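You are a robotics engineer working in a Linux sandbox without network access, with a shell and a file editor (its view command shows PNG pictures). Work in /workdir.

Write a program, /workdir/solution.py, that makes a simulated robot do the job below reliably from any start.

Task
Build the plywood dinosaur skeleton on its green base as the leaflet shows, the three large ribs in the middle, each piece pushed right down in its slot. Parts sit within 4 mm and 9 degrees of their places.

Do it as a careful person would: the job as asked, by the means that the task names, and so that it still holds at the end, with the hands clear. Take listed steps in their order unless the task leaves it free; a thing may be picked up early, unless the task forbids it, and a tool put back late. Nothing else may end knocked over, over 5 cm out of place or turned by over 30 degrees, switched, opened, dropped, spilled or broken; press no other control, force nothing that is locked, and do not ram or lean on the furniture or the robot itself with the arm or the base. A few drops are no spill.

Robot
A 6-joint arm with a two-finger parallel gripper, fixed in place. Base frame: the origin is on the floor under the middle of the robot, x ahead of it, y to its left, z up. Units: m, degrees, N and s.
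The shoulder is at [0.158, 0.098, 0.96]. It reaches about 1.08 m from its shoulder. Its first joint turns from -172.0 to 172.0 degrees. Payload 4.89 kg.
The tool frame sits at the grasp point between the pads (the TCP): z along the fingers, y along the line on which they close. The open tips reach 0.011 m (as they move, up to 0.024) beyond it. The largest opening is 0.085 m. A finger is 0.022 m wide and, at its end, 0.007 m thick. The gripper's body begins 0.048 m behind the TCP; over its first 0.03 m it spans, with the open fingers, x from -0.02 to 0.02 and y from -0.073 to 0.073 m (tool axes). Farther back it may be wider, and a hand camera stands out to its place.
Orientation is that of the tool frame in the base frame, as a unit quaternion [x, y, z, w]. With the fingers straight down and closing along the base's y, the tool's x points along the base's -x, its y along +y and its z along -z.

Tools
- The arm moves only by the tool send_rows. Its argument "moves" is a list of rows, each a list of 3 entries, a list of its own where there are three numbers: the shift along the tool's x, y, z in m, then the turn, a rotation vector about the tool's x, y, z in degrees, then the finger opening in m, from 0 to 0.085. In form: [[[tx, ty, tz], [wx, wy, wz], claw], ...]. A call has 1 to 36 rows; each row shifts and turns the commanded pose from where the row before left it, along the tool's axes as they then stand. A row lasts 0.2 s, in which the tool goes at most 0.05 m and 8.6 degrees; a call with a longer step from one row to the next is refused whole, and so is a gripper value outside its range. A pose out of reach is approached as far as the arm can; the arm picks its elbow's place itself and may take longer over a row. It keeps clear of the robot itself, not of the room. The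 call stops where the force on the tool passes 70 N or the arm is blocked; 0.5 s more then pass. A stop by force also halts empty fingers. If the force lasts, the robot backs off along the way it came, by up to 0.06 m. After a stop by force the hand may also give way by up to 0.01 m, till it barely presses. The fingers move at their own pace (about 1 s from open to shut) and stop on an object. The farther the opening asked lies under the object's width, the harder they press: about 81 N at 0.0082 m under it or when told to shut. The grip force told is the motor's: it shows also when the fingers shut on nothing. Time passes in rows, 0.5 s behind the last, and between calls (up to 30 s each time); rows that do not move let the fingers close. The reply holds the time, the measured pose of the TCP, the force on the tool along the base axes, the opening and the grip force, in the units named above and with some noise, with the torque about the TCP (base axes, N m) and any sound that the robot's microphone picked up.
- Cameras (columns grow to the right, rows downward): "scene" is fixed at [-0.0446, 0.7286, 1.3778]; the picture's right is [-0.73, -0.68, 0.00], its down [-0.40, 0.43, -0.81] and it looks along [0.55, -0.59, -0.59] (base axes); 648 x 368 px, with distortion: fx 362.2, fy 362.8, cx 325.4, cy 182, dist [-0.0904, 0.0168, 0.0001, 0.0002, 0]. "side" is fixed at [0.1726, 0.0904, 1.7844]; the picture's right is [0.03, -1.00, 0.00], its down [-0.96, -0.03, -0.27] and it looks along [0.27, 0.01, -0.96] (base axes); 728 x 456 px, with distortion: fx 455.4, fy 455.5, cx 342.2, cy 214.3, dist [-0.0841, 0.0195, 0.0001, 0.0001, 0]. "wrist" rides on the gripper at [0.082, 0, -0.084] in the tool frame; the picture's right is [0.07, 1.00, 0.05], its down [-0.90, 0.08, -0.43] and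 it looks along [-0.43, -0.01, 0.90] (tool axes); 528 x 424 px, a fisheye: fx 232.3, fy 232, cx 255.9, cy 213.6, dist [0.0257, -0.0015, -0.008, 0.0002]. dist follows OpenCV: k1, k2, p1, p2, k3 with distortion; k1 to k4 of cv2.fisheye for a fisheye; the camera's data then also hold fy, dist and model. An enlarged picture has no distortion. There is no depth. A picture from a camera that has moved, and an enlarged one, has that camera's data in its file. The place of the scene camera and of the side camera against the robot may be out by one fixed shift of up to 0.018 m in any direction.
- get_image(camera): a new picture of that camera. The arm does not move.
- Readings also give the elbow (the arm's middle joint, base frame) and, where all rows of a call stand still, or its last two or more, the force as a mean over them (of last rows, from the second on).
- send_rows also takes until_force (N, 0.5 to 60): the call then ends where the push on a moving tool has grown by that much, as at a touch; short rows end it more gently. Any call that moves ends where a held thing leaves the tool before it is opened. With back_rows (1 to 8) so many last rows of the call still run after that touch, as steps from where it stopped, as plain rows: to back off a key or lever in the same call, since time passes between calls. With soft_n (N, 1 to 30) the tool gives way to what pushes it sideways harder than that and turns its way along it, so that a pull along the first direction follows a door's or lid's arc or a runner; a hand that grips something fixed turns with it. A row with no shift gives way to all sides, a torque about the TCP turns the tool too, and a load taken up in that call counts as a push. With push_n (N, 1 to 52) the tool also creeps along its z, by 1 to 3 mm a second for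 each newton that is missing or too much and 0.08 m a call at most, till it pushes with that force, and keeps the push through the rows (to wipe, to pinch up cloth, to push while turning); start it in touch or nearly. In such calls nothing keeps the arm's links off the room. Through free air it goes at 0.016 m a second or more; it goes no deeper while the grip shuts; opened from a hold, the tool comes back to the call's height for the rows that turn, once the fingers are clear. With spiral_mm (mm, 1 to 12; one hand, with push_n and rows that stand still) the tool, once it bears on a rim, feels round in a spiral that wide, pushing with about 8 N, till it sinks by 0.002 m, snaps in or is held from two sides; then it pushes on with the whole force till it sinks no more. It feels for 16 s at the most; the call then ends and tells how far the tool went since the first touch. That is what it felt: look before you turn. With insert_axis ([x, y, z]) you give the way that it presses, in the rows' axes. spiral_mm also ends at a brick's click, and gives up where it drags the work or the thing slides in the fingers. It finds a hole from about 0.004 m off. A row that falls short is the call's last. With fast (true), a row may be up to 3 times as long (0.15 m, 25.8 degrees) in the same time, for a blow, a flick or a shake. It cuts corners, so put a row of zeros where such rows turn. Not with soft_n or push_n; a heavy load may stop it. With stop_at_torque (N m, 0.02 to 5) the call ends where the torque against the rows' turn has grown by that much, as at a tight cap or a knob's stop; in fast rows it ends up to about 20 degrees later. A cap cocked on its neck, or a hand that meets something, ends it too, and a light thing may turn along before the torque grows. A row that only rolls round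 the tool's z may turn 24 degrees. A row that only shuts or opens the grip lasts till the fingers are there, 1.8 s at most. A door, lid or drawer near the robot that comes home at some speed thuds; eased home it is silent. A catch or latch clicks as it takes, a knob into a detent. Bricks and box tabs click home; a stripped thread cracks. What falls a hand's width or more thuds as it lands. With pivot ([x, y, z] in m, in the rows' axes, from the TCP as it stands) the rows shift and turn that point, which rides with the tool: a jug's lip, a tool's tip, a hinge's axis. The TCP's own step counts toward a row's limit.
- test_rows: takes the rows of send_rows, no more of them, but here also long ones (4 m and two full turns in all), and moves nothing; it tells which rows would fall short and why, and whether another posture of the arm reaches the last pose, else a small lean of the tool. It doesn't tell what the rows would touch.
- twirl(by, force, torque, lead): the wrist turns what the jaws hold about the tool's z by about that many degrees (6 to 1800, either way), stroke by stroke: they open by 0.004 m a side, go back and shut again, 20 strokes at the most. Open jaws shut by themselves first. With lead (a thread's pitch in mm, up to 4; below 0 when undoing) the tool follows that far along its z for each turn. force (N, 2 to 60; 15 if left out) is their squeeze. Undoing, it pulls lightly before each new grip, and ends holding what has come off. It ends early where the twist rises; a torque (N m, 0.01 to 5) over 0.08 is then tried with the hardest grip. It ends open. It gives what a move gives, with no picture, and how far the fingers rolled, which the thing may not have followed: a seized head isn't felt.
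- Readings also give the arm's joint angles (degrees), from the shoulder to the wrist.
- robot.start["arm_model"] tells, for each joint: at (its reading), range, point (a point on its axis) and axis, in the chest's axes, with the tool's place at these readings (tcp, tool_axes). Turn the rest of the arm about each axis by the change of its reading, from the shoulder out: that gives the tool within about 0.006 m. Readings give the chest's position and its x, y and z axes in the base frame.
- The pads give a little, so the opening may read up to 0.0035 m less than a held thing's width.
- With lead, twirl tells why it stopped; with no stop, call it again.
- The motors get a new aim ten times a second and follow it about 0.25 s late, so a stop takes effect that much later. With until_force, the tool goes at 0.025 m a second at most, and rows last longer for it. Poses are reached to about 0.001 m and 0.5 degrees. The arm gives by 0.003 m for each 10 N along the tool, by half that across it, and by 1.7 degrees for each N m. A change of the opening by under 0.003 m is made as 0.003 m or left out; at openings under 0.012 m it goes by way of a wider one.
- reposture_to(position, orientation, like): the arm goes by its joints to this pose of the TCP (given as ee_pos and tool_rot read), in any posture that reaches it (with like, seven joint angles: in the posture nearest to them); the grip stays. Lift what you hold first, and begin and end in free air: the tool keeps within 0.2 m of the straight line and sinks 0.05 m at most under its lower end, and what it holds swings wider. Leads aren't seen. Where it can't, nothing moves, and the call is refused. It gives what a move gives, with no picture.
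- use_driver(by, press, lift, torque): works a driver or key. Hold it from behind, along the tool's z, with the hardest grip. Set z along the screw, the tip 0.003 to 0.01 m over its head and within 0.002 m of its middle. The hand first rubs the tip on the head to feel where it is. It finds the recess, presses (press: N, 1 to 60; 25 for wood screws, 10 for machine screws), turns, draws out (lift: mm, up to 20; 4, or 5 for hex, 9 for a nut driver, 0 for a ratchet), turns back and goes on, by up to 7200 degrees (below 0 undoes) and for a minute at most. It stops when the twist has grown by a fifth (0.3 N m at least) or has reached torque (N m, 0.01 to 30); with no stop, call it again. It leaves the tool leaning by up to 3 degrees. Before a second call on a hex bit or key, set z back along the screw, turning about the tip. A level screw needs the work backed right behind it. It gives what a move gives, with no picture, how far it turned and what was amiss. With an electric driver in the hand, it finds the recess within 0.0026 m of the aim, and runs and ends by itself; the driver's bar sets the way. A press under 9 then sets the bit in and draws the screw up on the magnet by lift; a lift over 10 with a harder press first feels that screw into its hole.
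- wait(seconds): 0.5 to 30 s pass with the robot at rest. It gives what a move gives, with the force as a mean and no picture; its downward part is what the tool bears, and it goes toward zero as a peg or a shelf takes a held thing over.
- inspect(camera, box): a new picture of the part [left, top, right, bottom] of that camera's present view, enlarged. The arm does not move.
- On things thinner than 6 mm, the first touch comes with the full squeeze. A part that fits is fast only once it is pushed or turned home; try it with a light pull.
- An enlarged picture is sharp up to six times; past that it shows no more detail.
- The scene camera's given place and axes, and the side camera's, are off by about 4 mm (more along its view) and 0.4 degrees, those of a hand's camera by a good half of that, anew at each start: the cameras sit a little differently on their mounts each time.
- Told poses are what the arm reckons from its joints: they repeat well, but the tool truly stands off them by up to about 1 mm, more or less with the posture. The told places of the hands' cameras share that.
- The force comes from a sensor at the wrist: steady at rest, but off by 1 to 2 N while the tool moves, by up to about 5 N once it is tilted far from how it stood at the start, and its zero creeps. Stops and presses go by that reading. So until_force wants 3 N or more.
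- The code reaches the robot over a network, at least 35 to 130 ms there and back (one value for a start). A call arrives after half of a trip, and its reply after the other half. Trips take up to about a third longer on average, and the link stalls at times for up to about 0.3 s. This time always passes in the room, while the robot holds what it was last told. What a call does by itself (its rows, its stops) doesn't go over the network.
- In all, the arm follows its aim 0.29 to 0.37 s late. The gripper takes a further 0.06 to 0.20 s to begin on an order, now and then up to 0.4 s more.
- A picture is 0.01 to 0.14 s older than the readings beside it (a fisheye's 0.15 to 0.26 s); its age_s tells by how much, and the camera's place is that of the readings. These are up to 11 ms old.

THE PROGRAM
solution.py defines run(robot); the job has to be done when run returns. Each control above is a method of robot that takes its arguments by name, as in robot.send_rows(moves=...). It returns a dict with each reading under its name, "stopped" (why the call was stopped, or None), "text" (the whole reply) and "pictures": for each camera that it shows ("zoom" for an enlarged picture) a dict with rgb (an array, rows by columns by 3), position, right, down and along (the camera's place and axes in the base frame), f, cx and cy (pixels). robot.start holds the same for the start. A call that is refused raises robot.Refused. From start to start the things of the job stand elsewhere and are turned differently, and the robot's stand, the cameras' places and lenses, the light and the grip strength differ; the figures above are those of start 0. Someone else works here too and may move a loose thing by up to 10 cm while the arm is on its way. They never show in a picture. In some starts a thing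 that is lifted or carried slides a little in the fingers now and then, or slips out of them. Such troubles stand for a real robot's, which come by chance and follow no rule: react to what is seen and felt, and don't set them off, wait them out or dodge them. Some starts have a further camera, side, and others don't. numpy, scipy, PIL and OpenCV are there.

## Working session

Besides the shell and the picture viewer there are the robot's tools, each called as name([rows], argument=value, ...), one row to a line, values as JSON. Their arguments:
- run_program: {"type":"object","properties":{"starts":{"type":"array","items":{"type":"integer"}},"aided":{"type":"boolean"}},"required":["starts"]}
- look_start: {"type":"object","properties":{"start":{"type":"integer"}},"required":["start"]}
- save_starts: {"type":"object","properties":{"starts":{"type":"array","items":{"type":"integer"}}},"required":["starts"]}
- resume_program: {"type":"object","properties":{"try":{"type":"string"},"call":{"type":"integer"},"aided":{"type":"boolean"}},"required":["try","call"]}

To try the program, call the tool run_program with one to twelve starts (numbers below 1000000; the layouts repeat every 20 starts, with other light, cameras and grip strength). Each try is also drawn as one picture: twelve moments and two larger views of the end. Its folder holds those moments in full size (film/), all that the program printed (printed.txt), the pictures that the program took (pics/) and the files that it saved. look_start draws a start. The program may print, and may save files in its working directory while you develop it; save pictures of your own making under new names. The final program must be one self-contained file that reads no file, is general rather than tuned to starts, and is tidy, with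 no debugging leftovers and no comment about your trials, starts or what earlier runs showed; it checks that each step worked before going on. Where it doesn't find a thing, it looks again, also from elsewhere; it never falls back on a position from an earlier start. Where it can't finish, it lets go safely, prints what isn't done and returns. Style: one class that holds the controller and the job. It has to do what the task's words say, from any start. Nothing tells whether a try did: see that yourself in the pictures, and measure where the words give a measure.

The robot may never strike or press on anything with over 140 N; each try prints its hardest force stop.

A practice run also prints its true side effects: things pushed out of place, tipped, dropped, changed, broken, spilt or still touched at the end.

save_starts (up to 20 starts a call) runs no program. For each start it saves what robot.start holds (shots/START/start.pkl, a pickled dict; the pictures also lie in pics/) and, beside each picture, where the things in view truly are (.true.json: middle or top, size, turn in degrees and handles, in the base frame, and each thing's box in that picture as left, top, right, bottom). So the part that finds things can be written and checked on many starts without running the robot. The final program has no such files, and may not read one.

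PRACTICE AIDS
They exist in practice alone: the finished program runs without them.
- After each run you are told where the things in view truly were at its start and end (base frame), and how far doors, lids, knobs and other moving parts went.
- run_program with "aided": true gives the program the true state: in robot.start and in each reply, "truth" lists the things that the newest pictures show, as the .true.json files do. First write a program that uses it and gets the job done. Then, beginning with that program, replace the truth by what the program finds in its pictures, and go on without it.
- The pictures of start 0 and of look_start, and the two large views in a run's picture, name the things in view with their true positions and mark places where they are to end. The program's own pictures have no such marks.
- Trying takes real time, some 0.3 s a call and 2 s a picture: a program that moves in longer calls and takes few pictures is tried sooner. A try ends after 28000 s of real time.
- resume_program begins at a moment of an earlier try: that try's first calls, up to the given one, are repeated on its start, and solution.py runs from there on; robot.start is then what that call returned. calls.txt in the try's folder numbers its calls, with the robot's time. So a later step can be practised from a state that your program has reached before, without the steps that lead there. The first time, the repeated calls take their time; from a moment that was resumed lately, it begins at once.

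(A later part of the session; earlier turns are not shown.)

run_program(starts=[134,0,7,11], aided=true)

```text
start 134: the program ran to its end; ended at 702 s after 422 calls; force stops 0; side effects: none; picture: runs/046_start134/film.png
truly, at the start (base frame, m): small leg frame middle [0.181, 0.674, 0.796], turned 136.0 degrees; large leg frame middle [0.224, 0.718, 0.801], turned 136.0 degrees; large rib middle [0.65, 0.266, 0.789], turned 133.0 degrees; large rib middle [0.716, 0.194, 0.789], turned 133.0 degrees; large rib middle [0.727, 0.271, 0.789], turned 133.0 degrees; small rib middle [0.606, 0.224, 0.779], turned 133.0 degrees; small rib middle [0.671, 0.153, 0.779], turned 133.0 degrees; tail bone middle [0.549, 0.197, 0.763], turned 133.0 degrees; tail bone middle [0.594, 0.148, 0.763], turned 133.0 degrees; tail bone middle [0.639, 0.099, 0.763], turned 133.0 degrees; neck frill middle [0.139, 0.631, 0.781], turned 136.0 degrees; horn piece middle [0.141, 0.544, 0.769], turned 136.0 degrees; dinosaur skull middle [0.079, 0.519, 0.758], turned 129.0 degrees; dinosaur backbone middle [0.337, 0.327, 0.786], turned -45.0 degrees; rib holder middle [0.661, 0.209, 0.743], turned -47.0 degrees; backbone holder middle [0.336, 0.327, 0.776], turned -45.0 degrees
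truly, at the end (base frame, m): small leg frame middle [0.382, 0.487, 0.794], turned 39.0 degrees; large leg frame middle [0.466, 0.384, 0.8], turned 39.0 degrees; large rib middle [0.41, 0.452, 0.834], turned 39.0 degrees; large rib middle [0.424, 0.435, 0.837], turned 39.0 degrees; large rib middle [0.438, 0.418, 0.838], turned 39.0 degrees; small rib middle [0.396, 0.47, 0.839], turned -141.0 degrees; small rib middle [0.452, 0.401, 0.847], turned 39.0 degrees; tail bone middle [0.484, 0.362, 0.844], turned 39.0 degrees; tail bone middle [0.499, 0.343, 0.833], turned 39.0 degrees; tail bone middle [0.514, 0.324, 0.821], turned 39.0 degrees; neck frill middle [0.365, 0.507, 0.853], turned 39.0 degrees; horn piece middle [0.334, 0.546, 0.873], turned -141.0 degrees; dinosaur skull middle [0.328, 0.553, 0.843], turned -51.0 degrees; dinosaur backbone middle [0.424, 0.434, 0.826], turned -51.0 degrees; skeleton base middle [0.424, 0.435, 0.743], turned -51.0 degrees; leaflet middle [0.566, 0.631, 0.875], turned -41.0 degrees

start 0: the program ran to its end; ended at 1087 s after 692 calls; force stops 0; side effects: none; picture: runs/046_start0/film.png
truly, at the start (base frame, m): small leg frame middle [0.291, 0.475, 0.796], turned 118.0 degrees; large leg frame middle [0.341, 0.502, 0.801], turned 118.0 degrees; large rib middle [0.677, -0.018, 0.79], turned 130.0 degrees; large rib middle [0.736, -0.089, 0.79], turned 130.0 degrees; large rib middle [0.751, -0.017, 0.79], turned 130.0 degrees; small rib middle [0.633, -0.055, 0.78], turned 130.0 degrees; small rib middle [0.692, -0.125, 0.78], turned 130.0 degrees; tail bone middle [0.578, -0.078, 0.764], turned 130.0 degrees; tail bone middle [0.618, -0.127, 0.764], turned 130.0 degrees; tail bone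 middle [0.659, -0.175, 0.764], turned 130.0 degrees; neck frill middle [0.24, 0.448, 0.782], turned 118.0 degrees; horn piece middle [0.218, 0.368, 0.771], turned 118.0 degrees; dinosaur skull middle [0.437, 0.553, 0.76], turned -90.0 degrees; dinosaur backbone middle [0.359, 0.172, 0.786], turned -53.0 degrees; rib holder middle [0.684, -0.072, 0.745], turned -50.0 degrees
truly, at the end (base frame, m): small leg frame middle [0.47, 0.277, 0.795], turned 42.0 degrees; large leg frame middle [0.555, 0.184, 0.8], turned 42.0 degrees; large rib middle [0.499, 0.246, 0.832], turned 43.0 degrees; large rib middle [0.513, 0.23, 0.835], turned 43.0 degrees; large rib middle [0.527, 0.215, 0.836], turned 43.0 degrees; small rib middle [0.484, 0.261, 0.837], turned 43.0 degrees; small rib middle [0.541, 0.199, 0.844], turned 43.0 degrees; tail bone middle [0.573, 0.164, 0.842], turned 43.0 degrees; tail bone middle [0.589, 0.147, 0.831], turned 43.0 degrees; tail bone middle [0.604, 0.13, 0.82], turned 43.0 degrees; neck frill middle [0.453, 0.295, 0.85], turned 43.0 degrees; horn piece middle [0.421, 0.329, 0.869], turned 42.0 degrees; dinosaur skull middle [0.415, 0.336, 0.84], turned -48.0 degrees; dinosaur backbone middle [0.513, 0.229, 0.825], turned -47.0 degrees; skeleton base middle [0.513, 0.23, 0.745], turned -48.0 degrees; leaflet middle [0.695, 0.39, 0.865], turned -60.0 degrees

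start 7: the program ran to its end; ended at 674 s after 393 calls; force stops 0; side effects: none; picture: runs/046_start7/film.png
truly, at the start (base frame, m): small leg frame middle [0.147, 0.708, 0.797], turned 132.0 degrees; large leg frame middle [0.194, 0.75, 0.802], turned 132.0 degrees; large rib middle [0.637, 0.305, 0.79], turned 137.0 degrees; large rib middle [0.711, 0.236, 0.79], turned 137.0 degrees; large rib middle [0.717, 0.316, 0.79], turned 137.0 degrees; small rib middle [0.594, 0.258, 0.78], turned 137.0 degrees; small rib middle [0.668, 0.189, 0.78], turned 137.0 degrees; tail bone middle [0.537, 0.225, 0.762], turned 137.0 degrees; tail bone middle [0.588, 0.178, 0.762], turned 137.0 degrees; tail bone middle [0.639, 0.13, 0.762], turned 137.0 degrees; neck frill middle [0.1, 0.666, 0.781], turned 132.0 degrees; horn piece middle [0.096, 0.575, 0.769], turned 132.0 degrees; dinosaur skull middle [0.303, 0.859, 0.758], turned 165.0 degrees; dinosaur backbone middle [0.312, 0.39, 0.787], turned -35.0 degrees; rib holder middle [0.653, 0.247, 0.741], turned -43.0 degrees; backbone holder middle [0.311, 0.391, 0.777], turned -35.0 degrees
truly, at the end (base frame, m): small leg frame middle [0.365, 0.544, 0.796], turned 51.0 degrees; large leg frame middle [0.473, 0.457, 0.801], turned 51.0 degrees; large rib middle [0.401, 0.515, 0.836], turned 51.0 degrees; large rib middle [0.419, 0.501, 0.84], turned 51.0 degrees; large rib middle [0.437, 0.486, 0.841], turned 51.0 degrees; small rib middle [0.383, 0.53, 0.842], turned 51.0 degrees; small rib middle [0.455, 0.472, 0.85], turned 51.0 degrees; tail bone middle [0.496, 0.439, 0.848], turned 51.0 degrees; tail bone middle [0.515, 0.423, 0.836], turned 51.0 degrees; tail bone middle [0.535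, 0.407, 0.823], turned 51.0 degrees; neck frill middle [0.344, 0.562, 0.857], turned 51.0 degrees; horn piece middle [0.304, 0.594, 0.878], turned -129.0 degrees; dinosaur skull middle [0.296, 0.6, 0.846], turned -39.0 degrees; dinosaur backbone middle [0.42, 0.5, 0.829], turned -39.0 degrees; skeleton base middle [0.419, 0.501, 0.741], turned -39.0 degrees; leaflet middle [0.541, 0.681, 0.864], turned -46.0 degrees

start 11: the program ran to its end; ended at 693 s after 426 calls; force stops 0; side effects: none; picture: runs/046_start11/film.png
truly, at the start (base frame, m): small leg frame middle [0.482, 0.555, 0.79], turned 117.0 degrees; large leg frame middle [0.532, 0.579, 0.795], turned 117.0 degrees; large rib middle [0.68, -0.091, 0.784], turned 90.0 degrees; large rib middle [0.679, -0.18, 0.784], turned 90.0 degrees; large rib middle [0.735, -0.136, 0.784], turned 90.0 degrees; small rib middle [0.624, -0.091, 0.775], turned 90.0 degrees; small rib middle [0.624, -0.18, 0.775], turned 90.0 degrees; tail bone middle [0.568, -0.074, 0.76], turned 90.0 degrees; tail bone middle [0.568, -0.135, 0.76], turned 90.0 degrees; tail bone middle [0.568, -0.196, 0.76], turned 90.0 degrees; neck frill middle [0.432, 0.53, 0.776], turned 117.0 degrees; horn piece middle [0.408, 0.453, 0.766], turned 117.0 degrees; dinosaur skull middle [0.285, 0.416, 0.756], turned -37.0 degrees; dinosaur backbone middle [0.393, 0.113, 0.781], turned -68.0 degrees; rib holder middle [0.652, -0.136, 0.741], turned -90.0 degrees; leaflet middle [0.735, 0.232, 0.862], turned -66.0 degrees
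truly, at the end (base frame, m): small leg frame middle [0.501, 0.249, 0.789], turned 9.0 degrees; large leg frame middle [0.52, 0.128, 0.794], turned 9.0 degrees; large rib middle [0.507, 0.209, 0.825], turned -171.0 degrees; large rib middle [0.511, 0.189, 0.828], turned 9.0 degrees; large rib middle [0.514, 0.168, 0.829], turned 9.0 degrees; small rib middle [0.504, 0.229, 0.83], turned -171.0 degrees; small rib middle [0.517, 0.148, 0.837], turned 9.0 degrees; tail bone middle [0.524, 0.102, 0.835], turned 9.0 degrees; tail bone middle [0.527, 0.08, 0.825], turned 8.0 degrees; tail bone middle [0.531, 0.058, 0.814], turned 10.0 degrees; neck frill middle [0.498, 0.273, 0.843], turned 9.0 degrees; horn piece middle [0.491, 0.317, 0.861], turned -171.0 degrees; dinosaur skull middle [0.489, 0.326, 0.833], turned -81.0 degrees; dinosaur backbone middle [0.511, 0.188, 0.818], turned -81.0 degrees; skeleton base middle [0.511, 0.188, 0.741], turned -81.0 degrees; leaflet middle [0.735, 0.232, 0.862], turned -66.0 degrees
```

```bash
cd /workdir && python3 dev/rep.py 046 | head -100; grep "sag\|NOT in" runs/046_*/dbg.txt | cut -c1-170 | head -150
```

```text
== 046_start0 steps 14 
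   1: NOT in (-0.0, 2.5) <-0.5 -2.5 -10.6 | 0.0 -0.1 0.0> [-1.0, 0.0, 1.9]
   2: slid <0.1 -0.2 2.1 | 0.0 0.0 -0.0>
   2: NOT in (0.0, -2.5) <-0.4 2.2 -11.0 | 0.1 0.2 -0.1> [-1.0, -0.5, 2.0]
   3: NOT in (2.5, 0.0) <2.3 0.7 -13.5 | -0.0 -0.0 0.1> [0.0, 0.2, 1.4]
   4: NOT in (-0.0, 2.5) <-2.9 0.6 -13.8 | 0.1 0.1 0.1> [0.0, 0.5, 1.8]
   8: NOT in (0.0, -2.5) <1.9 0.6 -13.4 | -0.0 -0.2 0.0> [-0.6, 0.0, 2.3]
   9: NOT in (0.0, -2.5) <1.9 -0.5 -12.6 | -0.0 -0.1 0.0> [0.0, 0.6, 2.7]
   10: sag 5.532
   10: NOT in (0.0, -2.2) <2.1 0.2 -6.2 | 0.1 0.0 0.0> [0.1, -0.2, 3.3]
   11: NOT in (0.0, -3.0) <3.0 0.2 -8.7 | -0.0 -0.2 0.1> [-0.2, -0.1, 1.6]
   12: slid <1.2 0.1 10.6 | -0.0 -2.2 0.0>
   12: truth [-0.921, 0.767, -6.142] 0 2.261
   12: truth [-0.491, 0.203, -5.528] 2 0.1533
   12: NOT in (-0.0, 2.5) <0.2 -2.4 -18.0 | -0.1 -0.3 0.0> [-0.4, 0.0, 3.0]
   12: truth [-0.826, 0.043, -5.212] 3 0.2661
   12: truth [-0.632, 0.048, -5.039] 3 0.1256
   12: NOT in (0, 0) <0.9 0.2 -16.9 | -0.0 0.1 0.1> [-0.7, 0.3, 0.0]
   12: truth [-0.592, 0.215, -5.011] 3 0.2323
   12: truth [-1.18, 0.9, -3.249] 3 1.76
   12: in (0, 0) <-0.6 0.1 -2.6 | -0.0 0.2 -0.2> [-0.2, 0.2, 2.9]
   13: sag 5.69
   13: NOT in (2.5, 0.0) <-3.4 0.1 -7.6 | 0.1 0.3 0.1> [-0.1, -0.1, 0.1]
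   13: fit base 13 0.5203 <1.1 -0.2 0.0 | -0.0 0.0 -0.0>
   13: fit base 13 0.3856 <-20.2 -0.2 0.0 | -0.0 0.0 0.0>
   13: fit base 13 0.5203 <1.1 -0.2 0.0 | -0.0 0.0 -0.0>
   13: fit base 13 0.4879 <0.5 -0.1 -0.0 | -0.0 0.0 -0.0>
   13: sag 8.778
   13: NOT in (0, 0) <-0.8 0.4 -7.8 | -0.1 -0.1 0.1> [-0.4, 0.6, 0.4]
   13: fit base 13 0.5489 <-0.2 -0.0 -0.0 | -0.0 0.0 0.1>
   13: fit base 13 0.4037 <-21.4 -0.2 0.0 | -0.0 -0.0 0.1>
   13: fit base 13 0.5489 <-0.2 -0.0 -0.0 | -0.0 0.0 0.1>
   13: fit base 13 0.4718 <-0.9 0.2 -0.0 | -0.0 0.0 -0.3>
   13: sag 11.11
   13: NOT in (0, 0) <-0.9 0.4 -8.5 | -0.1 -0.1 -0.2> [-1.1, 0.8, 2.7]
   13: fit base 13 0.975 <-3.6 -0.1 0.0 | -0.0 -0.0 0.2>
   14: held 0.5789
   14: TIPPED 0.8
   14: sag 9.158
   14: NOT in (-0.0, 2.2) <-1.6 0.5 1.3 | 0.0 0.0 -0.1> [-1.2, 0.8, 1.4]
   14: fit base 14 0.6393 <-3.7 -0.4 0.0 | -0.0 -0.0 0.0>
   14: fit base 14 0.6829 <-8.3 -0.0 -0.0 | -0.0 0.0 -0.2>
   14: fit base 14 0.6393 <-3.7 -0.4 0.0 | -0.0 -0.0 0.0>
   14: held 0.3409
   14: TIPPED 0.8444
   14: slid <0.2 -0.0 -4.5 | -0.1 -0.7 0.3>
   14: fit base 14 0.6186 <-0.1 -0.4 0.0 | -0.0 0.0 0.2>
   14: sag 3.685
   14: NOT in (0, 0) <0.5 -1.6 -7.3 | 0.0 -0.1 -0.1> [-0.4, 0.6, 1.2]
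   14: fit base 14 0.6385 <-0.2 0.9 0.0 | -0.0 -0.0 -0.3>
   14: fit base 14 0.6533 <-4.5 0.9 -0.0 | -0.0 0.0 -0.3>
   14: fit base 14 0.6385 <-0.2 0.9 0.0 | -0.0 -0.0 -0.3>
   14: fit base 14 0.6143 <-0.1 -0.6 0.0 | -0.0 -0.0 0.3>
   14: sag 3.898
   14: NOT in (0, 0) <-0.4 -1.1 -8.3 | -0.1 -0.1 0.0> [-0.1, 0.5, 1.0]
   14: fit base 14 0.6038 <0.1 0.1 0.0 | -0.0 -0.0 -0.1>
   14: fit base 14 0.6275 <-4.2 0.5 -0.0 | -0.0 0.0 -0.2>
   14: fit base 14 0.6038 <0.1 0.1 0.0 | -0.0 -0.0 -0.1>
   14: fit base 14 0.6073 <0.0 -0.2 0.0 | -0.0 -0.0 0.1>
   14: sag 3.852
   14: NOT in (0, 1.2) <-1.2 -1.1 -8.1 | -0.0 -0.1 0.2> [-0.5, 0.2, 0.4]
   14: fit base 14 0.6256 <0.4 0.2 0.0 | -0.0 -0.0 -0.1>
   14: fit base 14 0.6275 <-3.9 0.5 -0.0 | -0.0 0.0 -0.2>
   14: fit base 14 0.6256 <0.4 0.2 0.0 | -0.0 -0.0 -0.1>
   14: fit base 14 0.6382 <0.3 -0.3 -0.0 | -0.0 0.0 0.0>
   14: sag 4.446
   14: NOT in (0, -1.2) <1.2 -0.8 -8.6 | -0.1 -0.1 0.0> [-0.3, 0.6, 0.5]
   14: fit base 14 0.6351 <-0.6 0.0 -0.0 | -0.0 0.0 -0.0>
   14: fit base 14 0.6311 <-5.0 0.4 -0.0 | -0.0 0.0 -0.2>
   14: fit base 14 0.6351 <-0.6 0.0 -0.0 | -0.0 0.0 -0.0>
   14: fit base 14 0.6423 <0.2 -0.2 -0.0 | -0.0 0.0 0.1>
   14: sag 8.322
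   14: NOT in (1.5, 0) <-0.3 -2.2 -7.7 | -0.1 -0.1 -0.0> [-0.1, 0.7, 0.7]
   14: fit base 14 0.6256 <-0.1 0.5 -0.0 | -0.0 -0.0 -0.2>
   14: fit base 14 0.6373 <-4.6 0.8 -0.0 | -0.0 0.0 -0.4>
   14: fit base 14 0.6256 <-0.1 0.5 -0.0 | -0.0 -0.0 -0.2>
   14: fit base 14 0.6439 <0.3 -0.1 -0.0 | -0.0 0.0 0.0>
   14: sag 4.046
   14: NOT in (-1.5, 0) <0.3 0.9 -8.1 | -0.0 -0.1 -0.0> [-0.4, 0.5, 0.1]
   14: fit base 14 0.6526 <-0.3 0.5 -0.0 | 0.0 0.0 -0.5>
   14: fit base 14 0.6364 <-5.0 0.5 -0.0 | 0.0 0.0 -0.5>
   14: fit base 14 0.6526 <-0.3 0.5 -0.0 | 0.0 0.0 -0.5>
   14: fit base 14 0.6433 <-0.1 0.1 -0.0 | -0.0 0.0 -0.1>
   14: sag 6.778
   14: NOT in (0, 2.4) <-2.4 -1.3 -8.8 | -0.0 -0.1 -0.2> [-0.6, 0.5, 0.7]
   14: fit base 14 0.6445 <0.2 -0.3 -0.0 | 0.0 0.0 0.1>
   14: fit base 14 0.6471 <-4.4 -0.2 -0.0 | -0.0 0.0 0.1>
   14: fit base 14 0.6445 <0.2 -0.3 -0.0 | 0.0 0.0 0.1>
   14: fit base 14 0.6374 <-0.6 0.2 -0.0 | -0.0 0.0 -0.0>
   14: sag 6.571
   14: NOT in (0, -2.4) <2.1 -0.3 -4.9 | -0.1 -0.1 -0.2> [-0.7, 0.8, 0.2]
   14: fit base 14 0.6368 <0.2 0.0 -0.0 | 0.0 0.0 -0.0>
   14: fit base 14 0.652 <-4.4 -0.0 -0.0 | 0.0 0.0 0.0>
   14: fit base 14 0.6368 <0.2 0.0 -0.0 | 0.0 0.0 -0.0>
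   14: fit base 14 0.6431 <0.0 0.1 -0.0 | -0.0 0.0 -0.0>
   14: sag 7.866
   14: NOT in (2, 1.2) <-0.7 -3.2 -9.0 | 0.0 0.0 -0.1> [-0.6, 1.8, 2.7]
   14: fit base 14 0.6209 <-1.1 -0.1 0.0 | 0.0 -0.0 0.3>
   14: fit base 14 0.6158 <-6.5 0.0 0.0 | 0.0 -0.0 0.3>
   14: fit base 14 0.6209 <-1.1 -0.1 0.0 | 0.0 -0.0 0.3>
runs/046_start0/dbg.txt:  NOT in (-0.0, 2.5) <-0.5 -2.5 -10.6 | 0.0 -0.1 0.0> [-1.0, 0.0, 1.9]
runs/046_start0/dbg.txt:  NOT in (0.0, -2.5) <-0.4 2.2 -11.0 | 0.1 0.2 -0.1> [-1.0, -0.5, 2.0]
runs/046_start0/dbg.txt:  NOT in (2.5, 0.0) <2.3 0.7 -13.5 | -0.0 -0.0 0.1> [0.0, 0.2, 1.4]
runs/046_start0/dbg.txt:  NOT in (-0.0, 2.5) <-2.9 0.6 -13.8 | 0.1 0.1 0.1> [0.0, 0.5, 1.8]
runs/046_start0/dbg.txt:  NOT in (0.0, -2.5) <1.9 0.6 -13.4 | -0.0 -0.2 0.0> [-0.6, 0.0, 2.3]
runs/046_start0/dbg.txt:  NOT in (0.0, -2.5) <1.9 -0.5 -12.6 | -0.0 -0.1 0.0> [0.0, 0.6, 2.7]
runs/046_start0/dbg.txt:   sag 2.271
runs/046_start0/dbg.txt:   sag 5.532
runs/046_start0/dbg.txt:  NOT in (0.0, -2.2) <2.1 0.2 -6.2 | 0.1 0.0 0.0> [0.1, -0.2, 3.3]
runs/046_start0/dbg.txt:   sag 0.7914
runs/046_start0/dbg.txt:   sag 0.8108
runs/046_start0/dbg.txt:   sag 1.162
runs/046_start0/dbg.txt:   sag 3.296
runs/046_start0/dbg.txt:  NOT in (0.0, -3.0) <3.0 0.2 -8.7 | -0.0 -0.2 0.1> [-0.2, -0.1, 1.6]
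runs/046_start0/dbg.txt:   sag 0.7199
runs/046_start0/dbg.txt:   sag 0.8485
runs/046_start0/dbg.txt:   sag 0.4766
runs/046_start0/dbg.txt:  NOT in (-0.0, 2.5) <0.2 -2.4 -18.0 | -0.1 -0.3 0.0> [-0.4, 0.0, 3.0]
runs/046_start0/dbg.txt:  NOT in (0, 0) <0.9 0.2 -16.9 | -0.0 0.1 0.1> [-0.7, 0.3, 0.0]
runs/046_start0/dbg.txt:   sag 5.69
runs/046_start0/dbg.txt:  NOT in (2.5, 0.0) <-3.4 0.1 -7.6 | 0.1 0.3 0.1> [-0.1, -0.1, 0.1]
runs/046_start0/dbg.txt:   sag 8.778
runs/046_start0/dbg.txt:  NOT in (0, 0) <-0.8 0.4 -7.8 | -0.1 -0.1 0.1> [-0.4, 0.6, 0.4]
runs/046_start0/dbg.txt:   sag 11.11
runs/046_start0/dbg.txt:  NOT in (0, 0) <-0.9 0.4 -8.5 | -0.1 -0.1 -0.2> [-1.1, 0.8, 2.7]
runs/046_start0/dbg.txt:   sag 0.6994
runs/046_start0/dbg.txt:   sag 0.9861
runs/046_start0/dbg.txt:   sag 2.745
runs/046_start0/dbg.txt:   sag 0.5425
runs/046_start0/dbg.txt:   sag 3.022
runs/046_start0/dbg.txt:   sag 9.158
runs/046_start0/dbg.txt:  NOT in (-0.0, 2.2) <-1.6 0.5 1.3 | 0.0 0.0 -0.1> [-1.2, 0.8, 1.4]
runs/046_start0/dbg.txt:   sag 3.685
runs/046_start0/dbg.txt:  NOT in (0, 0) <0.5 -1.6 -7.3 | 0.0 -0.1 -0.1> [-0.4, 0.6, 1.2]
runs/046_start0/dbg.txt:   sag 3.898
runs/046_start0/dbg.txt:  NOT in (0, 0) <-0.4 -1.1 -8.3 | -0.1 -0.1 0.0> [-0.1, 0.5, 1.0]
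runs/046_start0/dbg.txt:   sag 3.852
runs/046_start0/dbg.txt:  NOT in (0, 1.2) <-1.2 -1.1 -8.1 | -0.0 -0.1 0.2> [-0.5, 0.2, 0.4]
runs/046_start0/dbg.txt:   sag 4.446
runs/046_start0/dbg.txt:  NOT in (0, -1.2) <1.2 -0.8 -8.6 | -0.1 -0.1 0.0> [-0.3, 0.6, 0.5]
runs/046_start0/dbg.txt:   sag 8.322
runs/046_start0/dbg.txt:  NOT in (1.5, 0) <-0.3 -2.2 -7.7 | -0.1 -0.1 -0.0> [-0.1, 0.7, 0.7]
runs/046_start0/dbg.txt:   sag 4.046
runs/046_start0/dbg.txt:  NOT in (-1.5, 0) <0.3 0.9 -8.1 | -0.0 -0.1 -0.0> [-0.4, 0.5, 0.1]
runs/046_start0/dbg.txt:   sag 6.778
runs/046_start0/dbg.txt:  NOT in (0, 2.4) <-2.4 -1.3 -8.8 | -0.0 -0.1 -0.2> [-0.6, 0.5, 0.7]
runs/046_start0/dbg.txt:   sag 0.4105
runs/046_start0/dbg.txt:   sag 6.571
runs/046_start0/dbg.txt:  NOT in (0, -2.4) <2.1 -0.3 -4.9 | -0.1 -0.1 -0.2> [-0.7, 0.8, 0.2]
runs/046_start0/dbg.txt:   sag 7.866
runs/046_start0/dbg.txt:  NOT in (2, 1.2) <-0.7 -3.2 -9.0 | 0.0 0.0 -0.1> [-0.6, 1.8, 2.7]
runs/046_start0/dbg.txt:   sag 3.477
runs/046_start0/dbg.txt:  NOT in (2, -1.2) <1.0 -2.4 -8.0 | -0.0 -0.1 0.2> [-0.3, -0.1, 0.5]
runs/046_start0/dbg.txt:   sag 12.56
runs/046_start0/dbg.txt:  NOT in (-2, 1.2) <-1.1 1.3 -9.3 | -0.0 -0.0 -0.2> [-1.3, 1.0, 2.8]
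runs/046_start0/dbg.txt:   sag 5.454
runs/046_start0/dbg.txt:  NOT in (-2, -1.2) <1.3 1.9 -8.0 | -0.1 -0.1 0.2> [-0.7, 0.6, 0.6]
runs/046_start0/dbg.txt:   sag 11.55
runs/046_start0/dbg.txt:  NOT in (4, 0) <-0.3 -4.0 -8.0 | -0.1 0.1 0.2> [-0.7, 1.1, 2.2]
runs/046_start0/dbg.txt:   sag 12.86
runs/046_start0/dbg.txt:  NOT in (-4, 0) <0.5 3.7 -9.7 | -0.1 -0.0 -0.0> [-1.4, 0.6, 2.6]
runs/046_start0/dbg.txt:   sag 5.578
runs/046_start0/dbg.txt:  NOT in (0, 0) <-0.4 0.1 -8.4 | 0.1 0.2 0.2> [-0.5, 0.2, 0.7]
runs/046_start0/dbg.txt:   sag 5.423
runs/046_start0/dbg.txt:  NOT in (0, 0) <0.1 0.2 -8.6 | 0.1 0.2 -0.3> [-0.1, 0.3, 0.7]
runs/046_start0/dbg.txt:   sag 2.321
runs/046_start0/dbg.txt:   sag 5.751
runs/046_start0/dbg.txt:  NOT in (0, 1.2) <-1.1 0.3 -4.6 | 0.1 0.2 0.2> [-0.4, -0.5, 0.8]
runs/046_start0/dbg.txt:   sag 5.541
runs/046_start0/dbg.txt:  NOT in (0, -1.2) <1.0 0.2 -7.0 | 0.0 0.1 0.1> [-0.2, 0.0, 1.0]
runs/046_start0/dbg.txt:   sag 5.513
runs/046_start0/dbg.txt:  NOT in (1.5, 0) <0.0 -0.9 -7.7 | 0.1 0.1 0.1> [-0.6, -0.2, 0.7]
runs/046_start0/dbg.txt:   sag 7.163
runs/046_start0/dbg.txt:  NOT in (-1.5, 0) <-0.1 1.7 -7.7 | 0.0 0.1 0.2> [-0.5, -0.2, 0.7]
runs/046_start0/dbg.txt:   sag 6.081
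runs/046_start0/dbg.txt:  NOT in (0, 2.4) <-2.8 0.0 -7.3 | 0.0 0.1 0.1> [-0.3, 0.0, 0.9]
runs/046_start0/dbg.txt:   sag 5.666
runs/046_start0/dbg.txt:  NOT in (0, -2.4) <2.4 0.1 -8.1 | 0.0 0.2 0.1> [-0.5, -0.3, 1.0]
runs/046_start0/dbg.txt:   sag 11.67
runs/046_start0/dbg.txt:  NOT in (2, 1.2) <-0.8 -1.5 -8.6 | -0.2 0.2 0.1> [-1.1, 0.5, 3.3]
runs/046_start0/dbg.txt:   sag -1.346
runs/046_start0/dbg.txt:   sag -1.423
runs/046_start0/dbg.txt:   sag 0.1993
runs/046_start11/dbg.txt:  NOT in (-0.0, 2.5) <-0.2 -2.6 -9.7 | 0.1 0.1 0.1> [0.1, 0.5, 0.7]
runs/046_start11/dbg.txt:  NOT in (0.0, -2.5) <-0.2 2.1 -10.7 | 0.1 0.1 -0.3> [0.1, -0.3, 1.3]
runs/046_start11/dbg.txt:  NOT in (-2.5, 0.0) <-2.0 0.5 -8.0 | -0.2 0.5 -0.2> [-0.3, 0.0, 0.7]
runs/046_start11/dbg.txt:  NOT in (0.0, -2.5) <2.5 -1.1 -13.3 | -0.0 0.0 0.2> [0.2, 0.2, 1.6]
runs/046_start11/dbg.txt:  NOT in (0.0, -2.5) <2.2 0.3 -13.4 | -0.2 0.2 0.2> [0.6, 0.5, 1.3]
runs/046_start11/dbg.txt:  NOT in (-0.0, 2.5) <-2.6 0.7 -12.9 | -0.1 -0.1 -0.2> [0.6, -0.3, 1.8]
runs/046_start11/dbg.txt:  NOT in (0.0, -2.5) <2.2 0.6 -12.3 | -0.0 0.0 0.1> [0.3, -0.1, 2.1]
runs/046_start11/dbg.txt:   sag 2.216
runs/046_start11/dbg.txt:   sag 5.617
runs/046_start11/dbg.txt:  NOT in (-0.0, 3.5) <-3.7 0.3 -5.5 | 0.1 -0.0 -0.0> [0.8, -0.6, 2.8]
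runs/046_start11/dbg.txt:   sag 0.8894
runs/046_start11/dbg.txt:   sag 0.5573
runs/046_start11/dbg.txt:   sag 2.071
runs/046_start11/dbg.txt:   sag 2.469
runs/046_start11/dbg.txt:   sag 6.136
runs/046_start11/dbg.txt:  NOT in (0.0, -3.0) <3.1 0.0 -5.4 | 0.0 -0.2 0.1> [0.7, -0.6, 2.0]
runs/046_start11/dbg.txt:   sag 0.3317
runs/046_start11/dbg.txt:   sag 0.3381
runs/046_start11/dbg.txt:   sag 2.033
runs/046_start11/dbg.txt:   sag 7.294
runs/046_start11/dbg.txt:  NOT in (-2.5, 0.0) <2.4 -0.8 -10.6 | 0.2 -0.4 0.2> [-0.7, 2.7, 4.7]
runs/046_start11/dbg.txt:   sag 0.95
runs/046_start11/dbg.txt:   sag 0.6032
runs/046_start11/dbg.txt:   sag 2.215
runs/046_start11/dbg.txt:   sag 1.262
runs/046_start11/dbg.txt:   sag 0.9854
runs/046_start11/dbg.txt:   sag 6.962
runs/046_start11/dbg.txt:  NOT in (0.0, -2.2) <1.0 -0.1 0.7 | 0.1 0.0 -0.2> [-0.1, 1.8, 3.6]
runs/046_start11/dbg.txt:   sag 1.845
runs/046_start11/dbg.txt:   sag 1.818
runs/046_start11/dbg.txt:   sag 3.265
runs/046_start134/dbg.txt:  NOT in (0.0, -2.5) <-0.9 2.8 -11.0 | 0.0 -0.1 0.1> [0.2, 0.2, 1.4]
runs/046_start134/dbg.txt:  NOT in (-0.0, 2.5) <0.2 -3.0 -12.0 | 0.1 0.0 0.1> [0.1, 0.9, 0.9]
runs/046_start134/dbg.txt:  NOT in (-2.5, 0.0) <-2.7 0.3 -13.8 | 0.1 -0.4 0.0> [-0.3, 0.3, 1.8]
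runs/046_start134/dbg.txt:  NOT in (-0.0, 2.5) <-3.5 0.7 -14.4 | 0.2 0.1 0.0> [-0.4, 0.4, 1.6]
runs/046_start134/dbg.txt:  NOT in (0.0, -2.5) <2.7 -0.1 -14.6 | -0.0 0.2 0.2> [-0.2, 0.1, 1.9]
runs/046_start134/dbg.txt:  NOT in (0.0, -2.5) <2.4 0.2 -14.2 | 0.0 0.4 -0.2> [0.2, 0.4, 2.0]
runs/046_start134/dbg.txt:  NOT in (0.0, -2.5) <3.2 -0.1 -14.5 | -0.0 -0.3 0.3> [-0.6, 0.1, 1.6]
runs/046_start134/dbg.txt:  NOT in (0.0, -2.5) <2.4 0.6 -14.0 | 0.2 0.0 -0.1> [-0.8, -0.2, 2.7]
runs/046_start134/dbg.txt:   sag 2.333
runs/046_start134/dbg.txt:   sag 5.462
runs/046_start134/dbg.txt:  NOT in (-0.0, 3.5) <-3.2 -0.3 -6.3 | -0.2 -0.1 0.3> [-0.1, -0.8, 3.3]
runs/046_start134/dbg.txt:   sag 1.135
runs/046_start134/dbg.txt:   sag 1.043
runs/046_start134/dbg.txt:   sag 3.616
runs/046_start134/dbg.txt:   sag 4.592
runs/046_start134/dbg.txt:  NOT in (0.0, -3.0) <3.4 0.1 -7.8 | 0.2 0.2 0.1> [-0.6, 0.4, 0.9]
runs/046_start134/dbg.txt:   sag 0.8573
runs/046_start134/dbg.txt:   sag 0.7834
runs/046_start134/dbg.txt:   sag 2.159
runs/046_start134/dbg.txt:   sag 0
runs/046_start134/dbg.txt:   sag 0
runs/046_start134/dbg.txt:   sag 0
runs/046_start134/dbg.txt:   sag 1.354
runs/046_start134/dbg.txt:   sag 2.679
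runs/046_start134/dbg.txt:   sag 7.179
runs/046_start134/dbg.txt:  NOT in (0.0, -2.2) <1.2 0.2 0.8 | 0.1 -0.4 0.1> [-1.7, 2.2, 3.2]
runs/046_start134/dbg.txt:   sag 1.163
runs/046_start134/dbg.txt:   sag 0.944
runs/046_start134/dbg.txt:   sag 2.299
runs/046_start7/dbg.txt:  NOT in (0.0, -2.5) <-1.2 2.4 -12.1 | 0.0 -0.0 0.0> [-0.3, -0.1, 0.6]
runs/046_start7/dbg.txt:  NOT in (-0.0, 2.5) <-0.1 -2.4 -12.3 | 0.1 -0.0 0.3> [-0.3, 0.0, 0.8]
runs/046_start7/dbg.txt:  NOT in (2.5, 0.0) <2.0 0.5 -14.1 | -0.1 -1.0 0.2> [-0.2, 0.1, 3.4]
runs/046_start7/dbg.txt:  NOT in (0.0, -2.5) <3.5 0.0 -15.3 | -0.2 -0.2 -0.0> [-0.5, -0.2, 1.3]
runs/046_start7/dbg.txt:  NOT in (-0.0, 2.5) <-3.3 0.6 -13.6 | -0.2 -0.2 0.2> [-0.1, 0.3, 2.6]
runs/046_start7/dbg.txt:   sag 1.635
runs/046_start7/dbg.txt:   sag 4.758Exception ignored on flushing sys.stdout:
BrokenPipeError: [Errno 32] Broken pipe
```

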